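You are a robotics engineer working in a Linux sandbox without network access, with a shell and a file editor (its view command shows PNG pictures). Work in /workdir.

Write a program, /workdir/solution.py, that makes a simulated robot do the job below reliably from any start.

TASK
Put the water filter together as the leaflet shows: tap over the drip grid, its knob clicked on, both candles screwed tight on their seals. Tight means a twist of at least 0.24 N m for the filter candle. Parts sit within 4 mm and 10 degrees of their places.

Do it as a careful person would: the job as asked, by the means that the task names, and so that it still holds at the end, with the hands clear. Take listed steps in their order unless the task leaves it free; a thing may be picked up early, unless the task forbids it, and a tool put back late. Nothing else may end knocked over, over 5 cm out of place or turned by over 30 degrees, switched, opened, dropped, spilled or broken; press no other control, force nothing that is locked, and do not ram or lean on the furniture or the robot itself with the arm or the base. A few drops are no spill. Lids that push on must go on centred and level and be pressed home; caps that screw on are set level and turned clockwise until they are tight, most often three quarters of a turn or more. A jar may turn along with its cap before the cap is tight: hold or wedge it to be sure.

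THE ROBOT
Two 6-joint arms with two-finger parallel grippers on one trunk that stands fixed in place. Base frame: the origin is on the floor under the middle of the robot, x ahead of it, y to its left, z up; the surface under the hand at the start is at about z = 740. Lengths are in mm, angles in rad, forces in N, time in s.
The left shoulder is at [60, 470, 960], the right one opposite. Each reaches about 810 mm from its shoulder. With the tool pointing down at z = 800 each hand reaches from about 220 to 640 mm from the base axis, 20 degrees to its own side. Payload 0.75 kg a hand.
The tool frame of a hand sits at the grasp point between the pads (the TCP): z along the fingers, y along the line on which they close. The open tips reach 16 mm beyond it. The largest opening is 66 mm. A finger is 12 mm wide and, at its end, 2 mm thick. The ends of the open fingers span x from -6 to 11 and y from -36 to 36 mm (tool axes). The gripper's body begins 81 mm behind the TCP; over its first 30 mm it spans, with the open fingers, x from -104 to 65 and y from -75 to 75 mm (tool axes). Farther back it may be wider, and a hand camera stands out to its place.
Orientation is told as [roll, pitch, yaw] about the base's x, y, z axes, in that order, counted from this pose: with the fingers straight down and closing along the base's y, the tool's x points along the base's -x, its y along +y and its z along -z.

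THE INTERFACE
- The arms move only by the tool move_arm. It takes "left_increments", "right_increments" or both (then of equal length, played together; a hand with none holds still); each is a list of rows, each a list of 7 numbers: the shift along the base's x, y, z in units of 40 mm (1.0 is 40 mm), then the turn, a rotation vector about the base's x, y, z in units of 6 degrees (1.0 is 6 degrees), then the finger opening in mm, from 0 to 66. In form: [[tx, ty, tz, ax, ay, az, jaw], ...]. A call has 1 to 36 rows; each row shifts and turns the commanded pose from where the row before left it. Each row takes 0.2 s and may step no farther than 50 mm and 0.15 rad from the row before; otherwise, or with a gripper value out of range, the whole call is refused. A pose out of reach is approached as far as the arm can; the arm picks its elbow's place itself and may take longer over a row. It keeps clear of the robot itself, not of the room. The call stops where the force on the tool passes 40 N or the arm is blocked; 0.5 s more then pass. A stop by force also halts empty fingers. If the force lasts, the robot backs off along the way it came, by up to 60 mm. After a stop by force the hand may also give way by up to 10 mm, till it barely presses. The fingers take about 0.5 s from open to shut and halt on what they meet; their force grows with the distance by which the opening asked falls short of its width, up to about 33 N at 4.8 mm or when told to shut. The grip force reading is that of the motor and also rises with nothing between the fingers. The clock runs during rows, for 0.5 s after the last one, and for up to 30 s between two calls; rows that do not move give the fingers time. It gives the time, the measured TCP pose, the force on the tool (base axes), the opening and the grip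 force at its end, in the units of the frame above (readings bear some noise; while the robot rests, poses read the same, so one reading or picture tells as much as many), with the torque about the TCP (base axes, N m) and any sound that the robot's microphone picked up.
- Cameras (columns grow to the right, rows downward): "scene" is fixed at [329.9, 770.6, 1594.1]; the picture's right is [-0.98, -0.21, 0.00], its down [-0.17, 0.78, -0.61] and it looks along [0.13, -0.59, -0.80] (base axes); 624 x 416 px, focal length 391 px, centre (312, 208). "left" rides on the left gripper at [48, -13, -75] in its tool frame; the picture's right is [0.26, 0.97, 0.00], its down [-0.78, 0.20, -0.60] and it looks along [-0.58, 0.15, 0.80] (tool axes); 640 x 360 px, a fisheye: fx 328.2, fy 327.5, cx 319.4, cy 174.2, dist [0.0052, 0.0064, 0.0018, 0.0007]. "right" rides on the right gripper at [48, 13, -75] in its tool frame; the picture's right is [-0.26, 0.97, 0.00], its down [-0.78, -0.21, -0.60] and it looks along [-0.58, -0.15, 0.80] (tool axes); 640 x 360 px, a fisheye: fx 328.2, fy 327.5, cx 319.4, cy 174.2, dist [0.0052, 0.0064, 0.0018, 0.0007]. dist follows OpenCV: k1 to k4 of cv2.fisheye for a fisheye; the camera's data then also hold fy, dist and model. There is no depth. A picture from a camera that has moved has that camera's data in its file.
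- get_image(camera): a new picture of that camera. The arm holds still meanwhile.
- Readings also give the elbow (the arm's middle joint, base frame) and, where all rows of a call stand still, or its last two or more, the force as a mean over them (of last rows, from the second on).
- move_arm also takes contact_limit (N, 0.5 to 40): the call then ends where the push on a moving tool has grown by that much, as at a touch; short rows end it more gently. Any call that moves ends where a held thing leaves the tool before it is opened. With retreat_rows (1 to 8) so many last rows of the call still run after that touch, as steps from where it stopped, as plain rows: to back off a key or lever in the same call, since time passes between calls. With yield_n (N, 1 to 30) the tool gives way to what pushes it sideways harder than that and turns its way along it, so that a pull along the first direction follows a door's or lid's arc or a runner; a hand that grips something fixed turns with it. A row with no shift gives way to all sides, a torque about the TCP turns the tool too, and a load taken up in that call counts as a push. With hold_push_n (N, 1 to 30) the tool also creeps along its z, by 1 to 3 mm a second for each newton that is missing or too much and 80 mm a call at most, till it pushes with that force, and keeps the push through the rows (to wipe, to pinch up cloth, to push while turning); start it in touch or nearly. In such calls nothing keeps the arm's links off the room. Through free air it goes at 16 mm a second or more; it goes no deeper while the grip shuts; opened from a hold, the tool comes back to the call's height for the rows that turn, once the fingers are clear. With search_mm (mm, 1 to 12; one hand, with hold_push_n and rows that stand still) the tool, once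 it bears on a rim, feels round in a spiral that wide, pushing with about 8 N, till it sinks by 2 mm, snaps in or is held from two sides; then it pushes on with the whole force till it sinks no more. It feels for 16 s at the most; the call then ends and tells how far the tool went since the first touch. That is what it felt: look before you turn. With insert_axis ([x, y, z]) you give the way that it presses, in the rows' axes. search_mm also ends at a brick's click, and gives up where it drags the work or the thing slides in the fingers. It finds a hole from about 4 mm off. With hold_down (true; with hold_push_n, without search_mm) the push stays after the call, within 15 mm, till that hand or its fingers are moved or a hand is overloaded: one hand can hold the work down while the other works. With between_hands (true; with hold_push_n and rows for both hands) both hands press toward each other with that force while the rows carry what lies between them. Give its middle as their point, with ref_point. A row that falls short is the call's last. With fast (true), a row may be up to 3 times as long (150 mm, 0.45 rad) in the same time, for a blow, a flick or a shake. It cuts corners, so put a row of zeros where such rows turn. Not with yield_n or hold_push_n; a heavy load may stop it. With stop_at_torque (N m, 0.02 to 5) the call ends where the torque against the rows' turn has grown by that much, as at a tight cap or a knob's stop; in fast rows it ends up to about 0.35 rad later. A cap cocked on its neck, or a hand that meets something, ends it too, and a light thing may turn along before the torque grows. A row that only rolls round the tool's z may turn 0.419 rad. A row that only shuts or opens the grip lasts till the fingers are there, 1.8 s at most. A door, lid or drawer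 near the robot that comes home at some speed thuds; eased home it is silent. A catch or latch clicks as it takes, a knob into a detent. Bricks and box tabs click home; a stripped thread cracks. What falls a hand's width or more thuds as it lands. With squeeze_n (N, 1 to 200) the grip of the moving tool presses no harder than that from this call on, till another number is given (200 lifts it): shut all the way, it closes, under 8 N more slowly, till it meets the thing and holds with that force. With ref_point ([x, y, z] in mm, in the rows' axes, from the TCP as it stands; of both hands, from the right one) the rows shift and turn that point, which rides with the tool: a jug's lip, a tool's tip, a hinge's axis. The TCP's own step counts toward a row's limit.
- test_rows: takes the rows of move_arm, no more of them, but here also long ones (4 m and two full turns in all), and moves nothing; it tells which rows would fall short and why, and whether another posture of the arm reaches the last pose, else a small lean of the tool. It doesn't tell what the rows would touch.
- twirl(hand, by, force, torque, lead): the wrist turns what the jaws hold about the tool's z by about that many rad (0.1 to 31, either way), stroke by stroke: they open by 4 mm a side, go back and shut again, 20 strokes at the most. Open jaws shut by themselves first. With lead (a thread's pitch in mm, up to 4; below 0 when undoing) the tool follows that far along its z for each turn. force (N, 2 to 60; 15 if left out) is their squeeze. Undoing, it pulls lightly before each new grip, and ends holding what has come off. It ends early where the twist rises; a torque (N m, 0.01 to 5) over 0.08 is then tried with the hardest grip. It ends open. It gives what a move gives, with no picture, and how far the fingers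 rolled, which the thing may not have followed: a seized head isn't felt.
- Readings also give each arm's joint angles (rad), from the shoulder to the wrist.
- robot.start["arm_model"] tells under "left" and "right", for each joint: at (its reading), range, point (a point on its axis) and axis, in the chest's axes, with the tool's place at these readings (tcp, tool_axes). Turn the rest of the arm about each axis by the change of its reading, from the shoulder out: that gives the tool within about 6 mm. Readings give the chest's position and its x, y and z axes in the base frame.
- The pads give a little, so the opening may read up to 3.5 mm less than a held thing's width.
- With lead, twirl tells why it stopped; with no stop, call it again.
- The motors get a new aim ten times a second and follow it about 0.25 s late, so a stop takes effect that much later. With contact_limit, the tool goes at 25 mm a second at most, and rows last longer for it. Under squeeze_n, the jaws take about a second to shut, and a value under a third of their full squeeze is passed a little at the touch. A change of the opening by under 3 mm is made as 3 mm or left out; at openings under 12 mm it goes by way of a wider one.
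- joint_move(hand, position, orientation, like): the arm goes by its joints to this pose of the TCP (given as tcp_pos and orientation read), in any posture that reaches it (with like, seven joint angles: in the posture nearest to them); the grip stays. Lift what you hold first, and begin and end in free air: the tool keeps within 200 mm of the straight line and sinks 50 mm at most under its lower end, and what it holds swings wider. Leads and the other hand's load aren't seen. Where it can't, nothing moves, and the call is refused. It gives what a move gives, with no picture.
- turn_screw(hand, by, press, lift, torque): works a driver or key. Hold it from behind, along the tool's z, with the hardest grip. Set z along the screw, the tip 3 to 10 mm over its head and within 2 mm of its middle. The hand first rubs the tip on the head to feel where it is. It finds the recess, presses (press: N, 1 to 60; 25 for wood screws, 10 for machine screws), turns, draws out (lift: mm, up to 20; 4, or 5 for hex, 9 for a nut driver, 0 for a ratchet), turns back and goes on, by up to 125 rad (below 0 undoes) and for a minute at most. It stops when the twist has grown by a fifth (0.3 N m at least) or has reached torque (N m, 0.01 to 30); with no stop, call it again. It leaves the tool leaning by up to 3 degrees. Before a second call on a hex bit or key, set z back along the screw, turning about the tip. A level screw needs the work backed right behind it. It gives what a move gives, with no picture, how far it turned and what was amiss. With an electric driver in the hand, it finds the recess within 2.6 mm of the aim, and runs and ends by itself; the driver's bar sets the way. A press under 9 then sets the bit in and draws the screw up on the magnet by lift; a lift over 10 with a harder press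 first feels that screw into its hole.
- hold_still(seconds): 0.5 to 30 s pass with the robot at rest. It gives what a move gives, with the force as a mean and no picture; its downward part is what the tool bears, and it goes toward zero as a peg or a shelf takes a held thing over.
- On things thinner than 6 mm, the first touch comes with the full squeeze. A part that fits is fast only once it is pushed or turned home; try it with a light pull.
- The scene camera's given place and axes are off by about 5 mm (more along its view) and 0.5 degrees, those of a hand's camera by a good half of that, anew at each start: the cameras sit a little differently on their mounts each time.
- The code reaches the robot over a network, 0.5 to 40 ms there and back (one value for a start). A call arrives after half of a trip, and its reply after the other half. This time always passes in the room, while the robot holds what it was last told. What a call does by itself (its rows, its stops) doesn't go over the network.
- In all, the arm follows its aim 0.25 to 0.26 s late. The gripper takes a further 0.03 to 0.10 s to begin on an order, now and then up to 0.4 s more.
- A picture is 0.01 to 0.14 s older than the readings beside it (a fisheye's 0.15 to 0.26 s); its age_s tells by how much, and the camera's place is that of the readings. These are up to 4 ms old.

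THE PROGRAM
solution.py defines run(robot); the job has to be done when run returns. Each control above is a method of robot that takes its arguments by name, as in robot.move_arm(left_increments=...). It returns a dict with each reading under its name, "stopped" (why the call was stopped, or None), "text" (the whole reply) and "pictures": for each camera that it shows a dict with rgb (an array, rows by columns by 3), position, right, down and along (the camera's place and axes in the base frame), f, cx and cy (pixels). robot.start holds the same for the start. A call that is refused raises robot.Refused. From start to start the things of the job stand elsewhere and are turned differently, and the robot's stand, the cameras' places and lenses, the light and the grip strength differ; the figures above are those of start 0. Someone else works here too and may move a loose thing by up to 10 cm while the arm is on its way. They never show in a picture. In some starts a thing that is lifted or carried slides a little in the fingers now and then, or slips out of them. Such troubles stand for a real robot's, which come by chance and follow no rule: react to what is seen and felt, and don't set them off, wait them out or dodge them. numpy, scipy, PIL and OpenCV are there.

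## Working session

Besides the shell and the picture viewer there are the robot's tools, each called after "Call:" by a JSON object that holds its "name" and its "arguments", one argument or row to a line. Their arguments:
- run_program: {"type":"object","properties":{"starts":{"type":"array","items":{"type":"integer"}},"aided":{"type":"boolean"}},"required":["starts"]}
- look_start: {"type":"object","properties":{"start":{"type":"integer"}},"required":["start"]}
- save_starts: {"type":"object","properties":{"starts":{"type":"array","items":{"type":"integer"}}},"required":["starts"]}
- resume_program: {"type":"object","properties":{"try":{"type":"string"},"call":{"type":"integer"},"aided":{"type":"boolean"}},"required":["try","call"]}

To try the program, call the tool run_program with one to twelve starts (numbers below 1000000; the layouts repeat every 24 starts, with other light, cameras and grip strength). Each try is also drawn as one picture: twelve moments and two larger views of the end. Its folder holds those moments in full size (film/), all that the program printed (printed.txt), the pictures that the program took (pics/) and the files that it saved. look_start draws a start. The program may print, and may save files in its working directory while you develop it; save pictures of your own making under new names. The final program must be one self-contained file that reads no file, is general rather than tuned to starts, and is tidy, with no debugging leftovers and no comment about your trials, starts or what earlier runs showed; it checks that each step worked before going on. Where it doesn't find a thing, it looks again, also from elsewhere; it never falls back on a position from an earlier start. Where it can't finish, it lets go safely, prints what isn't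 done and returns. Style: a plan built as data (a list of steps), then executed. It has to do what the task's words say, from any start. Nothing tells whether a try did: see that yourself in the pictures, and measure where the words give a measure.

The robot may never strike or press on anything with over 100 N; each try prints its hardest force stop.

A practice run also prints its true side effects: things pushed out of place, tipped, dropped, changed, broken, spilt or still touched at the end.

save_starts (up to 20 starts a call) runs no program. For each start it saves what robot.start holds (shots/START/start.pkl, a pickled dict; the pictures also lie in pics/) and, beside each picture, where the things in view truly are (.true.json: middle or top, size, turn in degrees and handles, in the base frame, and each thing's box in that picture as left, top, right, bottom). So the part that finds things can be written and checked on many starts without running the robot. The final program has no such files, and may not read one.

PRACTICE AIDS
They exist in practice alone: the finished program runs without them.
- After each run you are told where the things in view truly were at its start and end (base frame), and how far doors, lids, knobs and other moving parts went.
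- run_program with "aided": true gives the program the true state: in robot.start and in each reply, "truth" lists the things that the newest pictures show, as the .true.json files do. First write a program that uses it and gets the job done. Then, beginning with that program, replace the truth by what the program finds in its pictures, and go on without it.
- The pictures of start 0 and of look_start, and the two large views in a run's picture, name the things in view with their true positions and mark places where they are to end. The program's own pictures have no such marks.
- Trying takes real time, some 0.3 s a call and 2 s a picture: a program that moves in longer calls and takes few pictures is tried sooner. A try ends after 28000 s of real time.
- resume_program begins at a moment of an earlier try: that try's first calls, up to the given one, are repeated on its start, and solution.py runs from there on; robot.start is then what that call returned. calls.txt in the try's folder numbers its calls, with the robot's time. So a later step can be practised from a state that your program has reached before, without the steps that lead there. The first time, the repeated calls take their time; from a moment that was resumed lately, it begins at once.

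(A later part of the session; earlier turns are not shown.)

```bash
cd /workdir; ls; wc -l src/*; cat dev/mk.sh; cat dev/r.py
```

```text
__pycache__
dev
pics
runs
shots
solution.py
src
start0
    87 src/a_geom.py
    80 src/b_shapes.py
   269 src/c_vision.py
   165 src/d_arm.py
   296 src/e_world.py
   167 src/f_find.py
   241 src/g_plan.py
   179 src/g_room.py
   228 src/h_moves.py
   218 src/i_skills.py
   289 src/j_job.py
  2219 total
#!/bin/bash
cd /workdir; cat src/[a-z]_*.py > solution.py; [ -n "$1" ] && cat dev/harness.py "$@" >> solution.py; python3 -m py_compile solution.py && wc -l solution.py
def run(robot):
    go(Job(Rec(robot)))
```

```bash
cd /workdir; cat src/j_job.py
```

```text
# ---------------------------------------------------------------- the job

PITCH, STROKE = 3.0, 5.6
SCREWING_GRIP, SCREWING_PRESS = 68.0, 10.0
RISING, TIGHT = 0.2, 0.43
MOST_ASKEW = 0.15


class Job(Handler):
    """The steps of the plan. Each can be begun again after a trouble."""

    # ---- preparing the table

    def shift_first(self, parts):
        """Shifts one of these parts to a better place; tells whether there was one."""
        part, move = self.room.next_move(parts)
        if part:
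            self.use(move.grasp.hand)
            self.carry(part, move)
        return bool(part)

    def make_room(self):
        for _ in range(24):
            if not self.shift_first(self.room.misplaced()):
                break
        if any(self.room.in_lane(part) for part in self.room.loose()):
            raise Trouble("the way of the stand is not clear")

    def draw_stand(self):
        for _ in range(6):
            self.make_room()
            if np.linalg.norm(self.room.work_spot().p - self.world.pose("stand").p) < 12:
                self.study("stand", other_than(BUILDER))
                self.room.drawn = True
                return
            grasp, spot = self.room.next_pull()
            self.use(grasp.hand)
            self.drag(grasp, spot)
        raise Trouble("the stand does not come to the work spot")

    # ---- fitting a part

    def fetch(self, part):
        """Takes a part up in a way that serves for its seat; tells the way that it is to face there."""
        for _ in range(4):
            move = self.room.way_to_seat(part, self.world.pose(part))
            if move.cost < HANDY + 2 or not self.shift_first([part]) and move.grasp:
                self.use(move.grasp.hand)
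                self.pick(part, move.grasp)
                return move.target.R
        raise Trouble(f"the {part} cannot be brought within reach")

    def insert(self, part):
        """Fetches a part and lowers it into its seat; tells the hand that still holds it."""
        facing = self.fetch(part)
        hand, seat = self.world.holder[part], SEATS[part]
        for _ in range(3):
            self.offer(part, facing)
            self.lower(part, facing)
            if self.misfit(part)[1] < seat.drop + 5:
                return hand
            self.back_off(hand, 15)
        raise Trouble(f"the {part} does not go in")

    def leave(self, part):
        """Lets a part go in its seat, and draws the hand back."""
        world, hand, seat = self.world, self.world.holder[part], SEATS[part]
        self.let_go(hand)
        pose = world.pose(part)
        place = Pose([*pose.p[:2], self.seat_of(part)[2] + seat.rest], about_z(pose.yaw))
        world.put(part, place, spread(1.5, 2.5, 0.02, 0.04), on=seat.on)
        if kind_of(part) == "seal":
            self.tuck(part, hand)
        self.back_off(hand, 80 if kind_of(part) in ("seal", "cage") else 45)
        return hand

    def askew(self, part):
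        """By how much a part is turned from the nearest way that it may face."""
        turned = self.world.pose(part).yaw - self.world.pose("stand").yaw
        return min((wrap(turned - yaw) for yaw in SEATS[part].yaws or [turned]), key=abs)

    def fault(self, part):
        """How badly a part sits; below 1 it is well in its seat."""
        cocked, (beside, above) = self.world.pose(part).tilt * RADIUS[kind_of(part)], self.misfit(part)
        return max(beside / 4.5, (above - SEATS[part].rest) / 3.5, cocked / 1.6, abs(self.askew(part)) / 0.2)

    def accept(self, part):
        """Notes a part as fitted, level in its seat."""
        world, seat, pose = self.world, SEATS[part], self.world.pose(part)
        yaw = pose.yaw
        if seat.yaws:
            yaw += np.pi * (abs(wrap(yaw - world.pose("stand").yaw - seat.yaws[0])) > np.pi / 2)
        place = Pose([*pose.p[:2], self.seat_of(part)[2] + seat.rest], about_z(yaw))
        world.put(part, place, spread(0.6, 0 if seat.rest else 0.3, 0.001, 0.01), on=seat.on)
        self.room.fitted.append(part)

    def fit(self, part):
        for bearable in (1.0, 1.2, 1.5, 2.0):
            if self.fault(part) > 1:
                self.insert(part)
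                self.study(part, self.leave(part))
            if self.fault(part) < bearable:
                return self.accept(part)
        raise Trouble(f"the {part} does not sit well")

    def square_up(self, part, bearable):
        """Measures anew which way a fitted vessel faces, and turns it true if it is askew by more than is bearable."""
        for limit in (bearable, bearable, bearable, MOST_ASKEW):
            self.world.loosen_together(self.room.stack_on("stand"), spread(0.7, 0, 0, 0.05))
            self.study("tap tank", BUILDER)
            if abs(self.askew(part)) <= limit:
                return
            self.twist(part, BUILDER, -self.askew(part))
        raise Trouble(f"the {part} does not face the right way")

    def click_on(self, part):
        """Sets the knob on its stem and presses it until it clicks, while the other hand holds the tank down."""
        hand, tank = self.insert(part), SEATS[part].on
        arm, helper = self.arms[hand], other_than(hand)
        self.take_rim(tank, helper, self.world.pose(tank).yaw + np.pi)
        self.push_down(helper, 9)
        arm.heard = ""
        for force in (17, 23, 30):
            if not arm.heard:
                self.push_down(hand, force)
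        if not arm.heard:
            raise Trouble(f"the {part} does not click")
        self.unsettle()
        self.leave(part)
        self.accept(part)
        self.let_go(helper)
        self.back_off(helper)
        self.unsettle()
        self.look(hand)
        self.look(helper)

    # ---- screwing a candle down

    def wound_back(self, part, height=0.0):
        """The upright pose of the builder's tool round a candle, turned as far back as a stroke needs."""
        tool = Pose(self.world.pose(part).p, tool_axes(0.0)).up(SCREWING_GRIP + height)
        return tool @ Pose(R=about_z(SIDES[BUILDER] * joints_for(BUILDER, tool)[5] - STROKE / 2))

    def stroke(self, part):
        """Turns a gripped candle, in ever smaller steps as it nears its seal; tells whether it came tight."""
        arm, turned, twists = self.arms[BUILDER], 0.0, [0.0]
        while turned < STROKE - 0.01:
            to_go = self.misfit(part)[1] * 2 * np.pi / PITCH
            step = max(0.08, 0.4 * (to_go - 1.2)) if to_go < 12 else STROKE
            step = min(STROKE - turned, 0.04 if twists[-1] > RISING else step)
            stopped = arm.roll(step)
            turned += step
            self.world.value[part] = self.world.value[part].up(-step * PITCH / (2 * np.pi))
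            if stopped or not self.grips(BUILDER, part):
                raise Trouble(f"the {part} cannot be turned")
            twists.append(arm.torque[2])
            if twists[-1] > TIGHT or min(twists[-3:]) > TIGHT - 0.1:
                return True
        return False

    def see_dragged(self, part):
        """Looks how far the vessels have been dragged round by a candle."""
        world = self.world
        self.unsettle()
        world.loosen_together([part] + [p for p in self.room.stack_on("stand") if p != part], spread(0, 0, 0, 0.05))
        world.loosen_together(self.room.stack_on(SEATS[part].on), spread(0, 0, 0, 0.04))
        world.fit(world.take(BUILDER))

    def tighten(self, part):
        world, hand, arm = self.world, BUILDER, self.arms[BUILDER]
        self.use(hand)
        arm.jaw = 60.0
        self.travel(hand, self.wound_back(part, 30))
        world.fit(world.take(hand))
        self.settle(hand, self.wound_back(part, 24), 1.2, tries=2)
        self.slide(hand, self.wound_back(part), step=6)
        for _ in range(6):
            self.settle(hand, self.wound_back(part), 1.3, tries=2)
            arm.grip(0, squeeze_n=200)
            self.push_down(hand, SCREWING_PRESS)
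            tight = self.stroke(part)
            arm.relax(56)
            if tight:
                break
            arm.roll(-STROKE)
            self.see_dragged(part)
        self.back_off(hand, 50)
        world.loosen(part, spread(0, 1.5, 0, 0))
        self.see_dragged(part)
        if not tight or self.misfit(part)[1] > 3.5:
            raise Trouble(f"the {part} does not come tight on its seal")

    # ---- troubles

    def empty_hands(self):
        """Sets down what the hands hold, or notes that it is lost, and draws them back."""
        for arm in self.arms.values():
            arm.relax(arm.jaw)
        for hand in SIDES:
            part = self.world.held_by(hand)
            if part and not self.grips(hand, part):
                self.world.put_down(part, self.world.pose(part), 10)
                self.doubted.add(part)
            if not self.world.held_by(hand) and not self.rests(hand):
                self.let_go(hand)
                self.back_off(hand, 70)
        for hand in SIDES:
            if part := self.world.held_by(hand):
                self.use(hand)
                self.bear(hand, PINCHES[kind_of(part)].weight)
                self.set_down(part, self.room.spare_place(part), wary=False)

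    def take_stock(self):
        """Looks over the table, and seeks the loose parts that are not where they were."""
        self.look("scene")
        movable = self.room.loose() + ["stand"] * ("tap tank" not in self.room.fitted)
        lost = [part for part in movable if part in self.doubted or part not in self.world.parts]
        if "stand" in lost:
            self.world.forget(self.room.fitted)
        self.seek(lost)
        if "stand" in lost:
            self.reckon_grid()

    def withdraw(self):
        for hand in SIDES:
            self.rest(hand)

    def carry_out(self, step):
        """Does a step, and begins it again after a trouble; tells the trouble that made it give up, if any."""
        trouble, self.missed = None, set()
        for _ in range(TRIES):
            try:
                if trouble:
                    self.empty_hands()
                    self.withdraw()
                if self.room.table:
                    self.take_stock()
                if trouble and self.room.drawn:
                    self.study(self.room.vessels()[-1], BUILDER)
                return step.action(self, *step.arguments)
            except (Trouble, self.robot.Refused) as error:
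                trouble = error
                print(f"Trouble in '{step.text}': {error}")
        return trouble

    def stand_down(self):
        for action in (self.empty_hands, self.withdraw):
            try:
                action()
            except (Trouble, self.robot.Refused) as error:
                print(f"Trouble in standing down: {error}")


Step = namedtuple("Step", "text action arguments", defaults=((),))
TRIES = 6
PLAN = [
    Step("find the parts", Job.survey),
    Step("lay the drip grid in the tray", Job.fit, ["grid"]),
    Step("draw the stand within reach of both hands", Job.draw_stand),
    Step("set the tap tank on the stand, its tap over the grid", Job.fit, ["tap tank"]),
    Step("see that the tap is over the grid", Job.square_up, ["tap tank", 0.08]),
    Step("click the knob on the tap", Job.click_on, ["knob"]),
    Step("turn the tap true over the grid", Job.square_up, ["tap tank", 0.045]),
    Step("set the stone cage in the tap tank", Job.fit, ["cage"]),
    Step("set the middle dish on the tap tank", Job.fit, ["dish"]),
    Step("hang the cartridge in the dish", Job.fit, ["cartridge"]),
    Step("set the candle tank on the dish", Job.fit, ["candle tank"]),
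    Step("put a seal on the first stud", Job.fit, ["seal 1"]),
    Step("put a seal on the second stud", Job.fit, ["seal 2"]),
    Step("set a candle on the first stud", Job.fit, ["candle 1"]),
    Step("screw the first candle tight", Job.tighten, ["candle 1"]),
    Step("set a candle on the second stud", Job.fit, ["candle 2"]),
    Step("screw the second candle tight", Job.tighten, ["candle 2"]),
    Step("turn the candle tank true", Job.square_up, ["candle tank", 0.075]),
    Step("put the lid on", Job.fit, ["lid"]),
    Step("take the hands away", Job.withdraw),
]


def run(robot):
    job = Job(robot)
    for k, step in enumerate(PLAN):
        if job.carry_out(step):
            job.stand_down()
            print("Not done: " + "; ".join(later.text for later in PLAN[k:]) + ".")
            return
    print("The water filter is put together.")
```

```bash
cd /workdir; cat src/i_skills.py
```

```text
# ---------------------------------------------------------------- handling the parts

STAND_DRAG = 1.5
TUCKING_GAP = 23.0


def press(force):
    return np.r_[-force * UP, 0, 0, 0]


def pinched(kind, in_tool):
    """A part's pose in the tool once the pads have centred and squared it."""
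    pinch = PINCHES[kind]
    point = in_tool.out([0, 0, pinch.height])
    point[1] -= np.sign(point[1]) * pinch.radius
    axis = in_tool.R[:, 2]
    square = turn(np.cross(axis, unit(axis * [1, 0, 1])))
    return Pose(square @ (in_tool.p - point) + point * [1, 0, 1], square @ in_tool.R)


class Handler(Scout):
    """Takes parts up and sets them down."""

    def unsettle(self):
        """Allows for the play in the stack after it was touched."""
        for base in self.room.vessels():
            self.world.loosen_together(self.room.stack_on(base), spread(0.7, 0, 0, 0.01))

    def confirm(self, hand, part):
        """Looks whether a part is still where it was."""
        if part in self.room.fitted:
            return self.look(hand)
        view = self.world.take(hand)
        for doubt in (3, 7):
            self.world.loosen_together(self.room.stack_on(part), spread(doubt, 0, 0, 0.03))
            seen = self.look(hand, view).get(part, UNSEEN)
            if seen.samples < 10 or seen.match > 0.3:
                return
        self.doubted.add(part)
        raise Trouble(f"the {part} is not where it was")

    def miss_nothing(self):
        """Makes sure that the loose parts stand where they did, before a hand works low among them."""
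        self.look("scene")
        for part in self.room.loose():
            if part in self.doubted - self.missed and not self.world.holder[part]:
                self.missed.add(part)
                raise Trouble(f"the {part} is not where it was")

    def take_hold(self, part, grasp):
        world, hand, kind = self.world, grasp.hand, kind_of(part)
        arm, pinch = self.arms[hand], PINCHES[kind]
        over = HEIGHT[kind] - pinch.height + pinch.inset
        tool = lambda height: tool_on(kind, world.pose(part), grasp).up(height)
        arm.jaw = gap_for(kind)
        self.travel(hand, drawn_in(hand, tool(over + 25)))
        self.confirm(hand, part)
        if part not in self.room.fitted:
            self.miss_nothing()
        self.slide(hand, tool(over + 5))
        self.settle(hand, tool(over + 5), 1.5, tries=2)
        self.slide(hand, tool(0), step=7)
        self.settle(hand, tool(0), 1.3, tries=3)
        arm.grip(0, squeeze_n=pinch.squeeze)
        if not self.grips(hand, part):
            raise Trouble(f"the {hand} hand has missed the {part}")

    def grips(self, hand, part):
        width = self.arms[hand].width
        return width > 1.2 and abs(width - PINCHES[kind_of(part)].width) < 4.5

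    def pick(self, part, grasp):
        world, hand, kind = self.world, grasp.hand, kind_of(part)
        self.take_hold(part, grasp)
        if world.pose(part).p[2] < TABLE + 3:
            self.room.came_from[part] = world.pose(part).p
        world.hold(part, hand, pinched(kind, world.pose(hand).inv() @ world.pose(part)))
        self.bear(hand, PINCHES[kind].weight)
        self.slide(hand, drawn_in(hand, world.pose(hand).up(22)), step=8, learn=0.3)
        self.see_held(hand, 1.0)

    def see_held(self, hand, doubt):
        """Measures how a part lies in the fingers."""
        part, view = self.world.held_by(hand), self.world.take(hand)
        swing = 0.04 if PINCHES[kind_of(part)].radius else 0.012
        for scale in (doubt, 4.0) if self.grips(hand, part) else ():
            self.world.loosen(part, np.diag(np.square(scale * np.array([1.5, 0.3, 1.5, swing / 2, swing, swing]))))
            if self.look(hand, view).get(part, UNSEEN).match > 0.28:
                return
        raise Trouble(f"the {part} does not sit well in the {hand} hand")

    def tool_for(self, part, pose):
        return pose @ self.world.value[part].inv()

    def let_go(self, hand):
        world, arm, part = self.world, self.arms[hand], self.world.held_by(hand)
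        arm.load = np.zeros(6)
        arm.relax(loose_for(kind_of(part)) if part else min(66.0, arm.width + 10))
        if part:
            world.put(part, world.pose(part), spread(1.5, 2.5, 0.02, 0.04), on=hand)

    def back_off(self, hand, height=45.0):
        self.slide(hand, drawn_in(hand, self.world.pose(hand).up(height)), step=10, learn=0.3)

    def set_down(self, part, target, wary=True):
        """Stands a held part on the table; if wary, only where nothing is seen or felt to be amiss."""
        world, hand = self.world, self.world.holder[part]
        self.travel(hand, drawn_in(hand, self.tool_for(part, target).up(18)))
        if wary:
            self.see_held(hand, 1.0)
            self.miss_nothing()
        self.slide(hand, self.tool_for(part, target), step=5, learn=0, wrench=press(1.5))
        standing = world.pose(part)
        if wary and standing.p[2] > TABLE + 5 + RADIUS[kind_of(part)] / 25:
            raise Trouble(f"something is in the way of the {part}")
        self.let_go(hand)
        world.put_down(part, standing, 3)
        self.back_off(hand)
        self.confirm(hand, part)

    def carry(self, part, move):
        self.pick(part, move.grasp)
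        self.set_down(part, move.target)

    def offer(self, part, facing):
        """Brings a held part to just above its seat."""
        world, hand, entry = self.world, self.world.holder[part], SEATS[part].entry
        above = lambda height: self.tool_for(part, Pose(self.seat_of(part), facing).up(entry + height))
        self.travel(hand, drawn_in(hand, above(20)))
        self.see_held(hand, 1.0)
        if SEATS[part].on == "stand" and "stand" in self.doubted:
            if self.look("scene").get("stand", UNSEEN).match < 0.3:
                raise Trouble("the stand is not where it was")
            self.doubted.discard("stand")
        self.slide(hand, above(6), step=7)
        self.see_held(hand, 0.2)
        self.settle(hand, above(4), 0.7, world.value[part].p)

    def lower(self, part, facing):
        """Lets a held part down into its seat; a close fit goes down in small circles, so that it finds its way in."""
        world, hand, seat = self.world, self.world.holder[part], SEATS[part]
        goal = self.tool_for(part, Pose(self.seat_of(part), facing).up(seat.drop))
        if seat.stir:
            helix = [goal.moved(seat.stir * min(3, k + 1, 25 - k) / 3 * level(k * np.pi / 4))
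                     .up(np.interp(k, [0, 19], [seat.entry - seat.drop + 1, -2])) for k in range(26)]
            self.follow(hand, [world.readings_for(hand, tool) for tool in helix], wrench=press(seat.push))
        else:
            self.slide(hand, goal, step=4, learn=0, wrench=press(seat.push))
        self.unsettle()

    def tuck(self, part, hand):
        """Pushes a ring down its stud with the fingertips, for it may hang there."""
        tool = self.world.pose(hand)
        tips = lambda height: Pose(self.seat_of(part) + (HEIGHT[kind_of(part)] + height) * UP - tool.R @ [3.5, 0, 16], tool.R)
        self.slide(hand, tips(SEATS[part].entry + 4), step=8)
        self.arms[hand].grip(TUCKING_GAP)
        self.settle(hand, tips(SEATS[part].entry + 2), 1.2, tries=2)
        self.slide(hand, tips(0), step=4, learn=0, wrench=press(2))

    def push_down(self, hand, force):
        self.slide(hand, self.world.pose(hand), learn=0, wrench=press(force))

    def misfit(self, part):
        """How far a part is beside and above its seat."""
        d = self.world.pose(part).p - self.seat_of(part)
        return np.hypot(d[0], d[1]), d[2]

    def drag(self, grasp, spot):
        """Pulls the stand over the table by its lip, with the grid in its tray."""
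        world, hand = self.world, grasp.hand
        self.take_hold("stand", grasp)
        start, stand = world.pose(hand), world.pose("stand")
        way = np.r_[spot[:2] - stand.p[:2], 0]
        self.arms[hand].load = np.r_[STAND_DRAG * unit(way), 0, 0, 0]
        try:
            self.slide(hand, start.moved(way), step=14, learn=0)
        finally:
            self.let_go(hand)
            world.put_down("stand", world.pose(hand) @ start.inv() @ stand, 6)
            self.reckon_grid()
        self.back_off(hand)
        self.look(hand)

    def reckon_grid(self):
        if "grid" in self.room.fitted:
            self.world.put("grid", Pose(self.seat_of("grid")), spread(1, 0.3, 0.002, 0.01), on="stand")

    def take_rim(self, part, hand, side):
        """Pinches a fitted part's rim, as near the bearing side as there is room."""
        pose, space = self.world.pose(part), self.space
        options = [(cost + 4 * lean ** 2 + 2 * wrap(grasp.bearing - side) ** 2, grasp, tool)
                   for lean in LEANS if lean <= PINCHES[part].lean
                   for cost, grasp, tool in stances(hand, part, pose, lean, 0, 35)]
        for _, grasp, tool in sorted(options, key=lambda o: o[0])[:60]:
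            if (space.gap_to_other_arm(hand, [joints_for(hand, tool.up(h)) for h in (0, 40)]) > 0
                    and space.cramp(hand, part, tool, gap_for(part), None) < 3):
                return self.take_hold(part, grasp)
        raise Trouble(f"the {part} cannot be held by its rim")

    def twist(self, part, hand, angle):
        """Turns a fitted vessel in its seat, by its rim, and bears some of its weight meanwhile."""
        world, stack = self.world, self.room.stack_on(part)
        self.use(hand)
        self.take_rim(part, hand, bearing(shoulder_of(hand) - world.pose(part).p))
        axis, tool = Pose(world.pose(part).p), world.pose(hand)
        turned = lambda a: axis @ Pose(R=about_z(a)) @ axis.inv()
        goal, weight = turned(angle) @ tool, sum(PINCHES[kind_of(p)].weight for p in stack)
        self.slide(hand, goal, step=3, learn=0, wrench=weight * np.r_[0.3 * unit(goal.p - tool.p) + 0.3 * UP, 0, 0, 0])
        done = bearing(axis.into(world.pose(hand).p)) - bearing(axis.into(tool.p))
        for p in stack:
            world.value[p] = turned(wrap(done)) @ world.value[p]
        world.loosen_together(stack, spread(0, 0, 0, 0.03))
        self.let_go(hand)
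        self.back_off(hand)
        self.unsettle()
        self.look(hand)
```

```bash
cd /workdir; cat src/h_moves.py
```

```text
# ---------------------------------------------------------------- moving the hands

STRETCHED_ELBOW = 1.05
RESTS = {"left": Pose([206, 697, 1010], tool_axes(1.0)), "right": Pose([330, -470, 1010], tool_axes(0.0))}


class Mover:
    """Moves the tools to true poses."""

    def __init__(self, robot):
        self.robot = robot
        self.arms = {hand: Arm(robot, hand) for hand in SIDES}
        for hand, arm in self.arms.items():
            arm.partner = self.arms[other_than(hand)]
        self.world = World(robot, self.arms)
        self.space = Space(self.world)

    def follow(self, hand, path, wrench=None, learn=0.0):
        """Runs through a path, and pushes with the wrench at its end, if need be up to the force limit.

        The friction of a stretched elbow alone can read as that limit; the arm then goes on.
        """
        arm = self.arms[hand]
        for _ in range(3):
            stopped = arm.follow(path, wrench, learn)
            if not stopped or "force" in stopped and wrench is not None:
                return
            path = path[np.abs(np.array(path) - arm.q).max(1).argmin():]
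            if "force" not in stopped or min(q[2] for q in path[:5]) > STRETCHED_ELBOW:
                break
            arm.reset(arm.q)
        raise Trouble(f"the {hand} hand was {stopped}")

    def travel(self, hand, goal):
        step = 28 if self.world.held_by(hand) else 42
        path = [q for leg in self.space.route(hand, goal) for q in paced(hand, leg, step)]
        if path:
            self.follow(hand, path, learn=0.7)

    def slide(self, hand, goal, step=15.0, learn=0.7, wrench=None):
        path = [self.world.readings_for(hand, tool) for tool in line(self.world.pose(hand), goal)]
        self.follow(hand, paced(hand, [self.arms[hand].q] + path[1:], step), wrench, learn)

    def settle(self, hand, goal, tolerance=0.7, point=(0, 0, 10), tries=4):
        """Corrects the tool's pose until a point of it (tool frame) is that near its place."""
        for _ in range(tries):
            tool = self.world.pose(hand)
            miss = goal.out(point) - tool.out(point)
            if np.linalg.norm(miss * [1, 1, 0.5]) < tolerance and np.linalg.norm(tool.to(goal)[3:]) < 0.012:
                return
            self.slide(hand, goal)

    def rests(self, hand):
        return np.linalg.norm(self.world.pose(hand).p - RESTS[hand].p) < 40

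    def rest(self, hand):
        away = not self.rests(hand)
        if away:
            self.travel(hand, RESTS[hand])
        if away or not self.arms[hand].aim_known:
            self.arms[hand].reset(self.world.readings_for(hand, RESTS[hand]))

    def use(self, hand):
        """Gets the other hand out of this one's way."""
        self.rest(other_than(hand))

    def bear(self, hand, weight):
        part = self.world.held_by(hand)
        lever = self.world.pose(part).p - self.world.pose(hand).p if part else np.zeros(3)
        self.arms[hand].load = weight * np.r_[UP, np.cross(lever, UP)]


# ---------------------------------------------------------------- keeping the parts in sight

PARTS = ["stand", *SEATS]
LANDMARKS = ["stand", "dish", "lid"]
SURE_MATCH = 0.45
OUTLOOKS = {"left": [(340, 250), (590, 400), (330, 560)], "right": [(340, -20), (570, -170), (330, -360)]}
TABLE_TOP = Ground(0.0, (SEARCH_X > 225) & (SEARCH_X < 800) & (SEARCH_Y > -600) & (SEARCH_Y < 900))


def well_seen(part, seen):
    faces_some_way = any(any(solid.at) for solid in SHAPES[kind_of(part)])
    return seen.samples > 12 and seen.match > SURE_MATCH and (seen.aside > 14 or not faces_some_way)


class Scout(Mover):
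    """Finds the parts, and finds them again when they are not where they were."""

    def __init__(self, robot):
        super().__init__(robot)
        self.room = Room(self.world, self.space)
        self.doubted, self.missed = set(), set()
        self.first_sight = self.chart("scene", View(robot.start["pictures"]["scene"], "scene"))

    def look(self, camera, view=None):
        """Corrects the belief by a new picture, and notes the parts that it fails to show."""
        seen = self.world.fit(view or self.world.take(camera))
        for part, sighting in seen.items():
            if sighting.samples > 20 and sighting.match < 0.2:
                self.doubted.add(part)
            elif sighting.samples > 10 and sighting.match > SURE_MATCH:
                self.doubted.discard(part)
        return seen

    def chart(self, camera, view=None):
        view = view or self.world.take(camera)
        self.look(camera, view)
        return Chart(view)

    def go_and_see(self, hand, point, distance=400.0, heading=None):
        """Turns a hand's camera on a point; tells whether that could be done."""
        tool = self.space.outlook(hand, np.array([*point, TABLE][:3], float), distance, heading)
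        if tool is not None:
            self.use(hand)
            self.arms[hand].jaw = 66.0
            self.travel(hand, tool)
        return tool is not None

    def seat_of(self, part):
        return self.world.pose(SEATS[part].on).out(SEATS[part].at)

    def inspect(self, part, hand, view=None):
        """Looks at a part, and if it is not seen in its seat, also higher up and cocked."""
        view = view or self.world.take(hand)
        seen = self.look(hand, view).get(part, UNSEEN)
        if seen.samples > 12 and seen.match < SURE_MATCH and part in self.room.loose():
            entry = SEATS[part].entry
            self.world.loosen(part, spread(3, entry / 3, min(0.15, 0.4 * entry / RADIUS[kind_of(part)]), 0.03))
            seen = self.look(hand, view).get(part, UNSEEN)
        return seen

    def study(self, part, hand):
        """Looks at a part of the filter from one place after another, until it is clear how it sits and faces."""
        kind, other = kind_of(part), other_than(hand)
        best = self.inspect(part, hand) if RADIUS[kind] < 50 else UNSEEN
        for eye, distance, heading in ((hand, 260, None), (hand, 320, np.pi), (other, 300, np.pi), (other, 330, None)):
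            pose = self.world.pose(part)
            middle = pose.out([EXTENT[kind] - RADIUS[kind], 0, 0.7 * HEIGHT[kind]])
            if not well_seen(part, best) and self.go_and_see(eye, middle, distance, heading and pose.yaw + heading):
                self.world.loosen_together(self.room.stack_on(part), spread(0, 0, 0, 0.04))
                best = max(best, self.inspect(part, eye), key=lambda seen: (well_seen(part, seen), seen.match))
        if best.match < (0.42 if part in self.room.loose() else 0.25):
            self.doubted.add(part)
            raise Trouble(f"the {part} is not to be seen in its place")

    def adopt(self, charts, parts, ground=TABLE_TOP):
        """Searches the pictures for these parts and notes those that are found; tells which are not."""
        world, missing = self.world, list(parts)
        known = [(kind_of(p), world.pose(p)) for p in world.parts if p not in parts]
        for find in search(charts, [kind_of(p) for p in parts], known, ground):
            part = next(p for p in missing if kind_of(p) == find.kind)
            missing.remove(part)
            self.doubted.discard(part)
            if part not in world.parts or np.linalg.norm(world.pose(part).to(find.pose) * [1, 1, 0, 0, 0, 100]) > 8:
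                world.put_down(part, find.pose, 4, ground.floor)
        world.forget(missing)
        return missing

    def survey(self):
        """Looks over the table with all three cameras, measures how they sit, and finds every part."""
        for hand, arm in self.arms.items():
            arm.reset(joints_for(hand, RESTS[hand]))
        overview, charts = self.chart("scene"), []
        self.adopt([self.first_sight, overview], LANDMARKS)
        self.world.loosen_together(self.world.parts, spread(12, 0, 0, 0.01))
        self.look("scene", overview.view)
        for hand, points in OUTLOOKS.items():
            measured = False
            for point in points:
                if self.go_and_see(hand, point):
                    view = self.world.take(hand)
                    measured = measured or self.world.measure_mount(hand, view)
                    charts.append(self.chart(hand, view))
        charts.append(self.chart("scene"))
        self.room.table = table_from([chart.table_votes() for chart in charts])
        self.seek(self.adopt(charts, PARTS), charts)

    def found_in_seat(self, part, hand, view):
        """Tries whether a picture shows a lost part in or on its seat."""
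        world, seat = self.world, SEATS[part]
        if seat.on in self.room.vessels():
            place = Pose(self.seat_of(part), about_z(world.value[part].yaw)).up(seat.rest)
            world.put(part, place, spread(2.5, 2.5, 0.02, 0.06), on=seat.on)
            seen = self.inspect(part, hand, view)
            if seen.samples > 20 and seen.match > SURE_MATCH:
                self.study(part, hand)
                self.doubted.discard(part)
                return True
            world.forget([part])
        return False

    def rummage(self, part):
        """Looks whether a lost part has fallen into its seat, the topmost vessel or the tray; tells whether it has."""
        vessel, charts = self.room.vessels()[-1], []
        floor = self.world.pose(vessel).out([0, 0, FLOORS[vessel]])
        tray = self.seat_of("grid") + HEIGHT["grid"] * UP
        grounds = [Ground(middle[2] - TABLE, np.hypot(SEARCH_X - middle[0], SEARCH_Y - middle[1]) < radius)
                   for middle, radius in ((floor, 94 - RADIUS[kind_of(part)]), (tray, 50 - RADIUS[kind_of(part)]))]
        point = (floor + tray) / 2 if part in ("grid", "knob") else floor
        for hand, heading in ((BUILDER, None), (other_than(BUILDER), None), (BUILDER, 0.0)):
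            if self.go_and_see(hand, point + 30 * UP, 290, heading):
                charts.append(self.chart(hand))
                if (self.found_in_seat(part, hand, charts[-1].view)
                        or any(ground.cells.any() and not self.adopt(charts, [part], ground) for ground in grounds)):
                    return True
        return False

    def seek(self, parts, charts=()):
        """Looks for lost parts: near where they were, then all over the table, and in the filter itself."""
        world, charts = self.world, list(charts)
        last = {p: world.pose(p).p[:2] for p in parts if p in world.parts}
        world.forget(parts)
        filter_discs = self.room.covered(["stand"] if "stand" in world.parts else [])
        over_filter = [p for p, point in last.items() if gaps_to(point, filter_discs) < 15]
        parts = [p for p in parts if not (p in over_filter and self.rummage(p))]
        nearer = lambda point: min(SIDES, key=lambda h: np.linalg.norm(shoulder_of(h)[:2] - point))
        stops = [(nearer(last[p]), last[p] - [40, 0], None) for p in parts if p in last]
        stops += [(hand, point, heading) for heading in (None, 1.2, -1.2) for hand in SIDES for point in OUTLOOKS[hand]]
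        for hand, point, heading in stops:
            if parts and self.go_and_see(hand, point, 360, heading):
                charts = charts[-5:] + [self.chart(hand), self.chart("scene")]
                parts = self.adopt(charts, parts)
        parts = [p for p in parts if not (filter_discs and p in world.value and self.rummage(p))]
        if parts:
            raise Trouble(f"the {' and the '.join(parts)} cannot be found")
```

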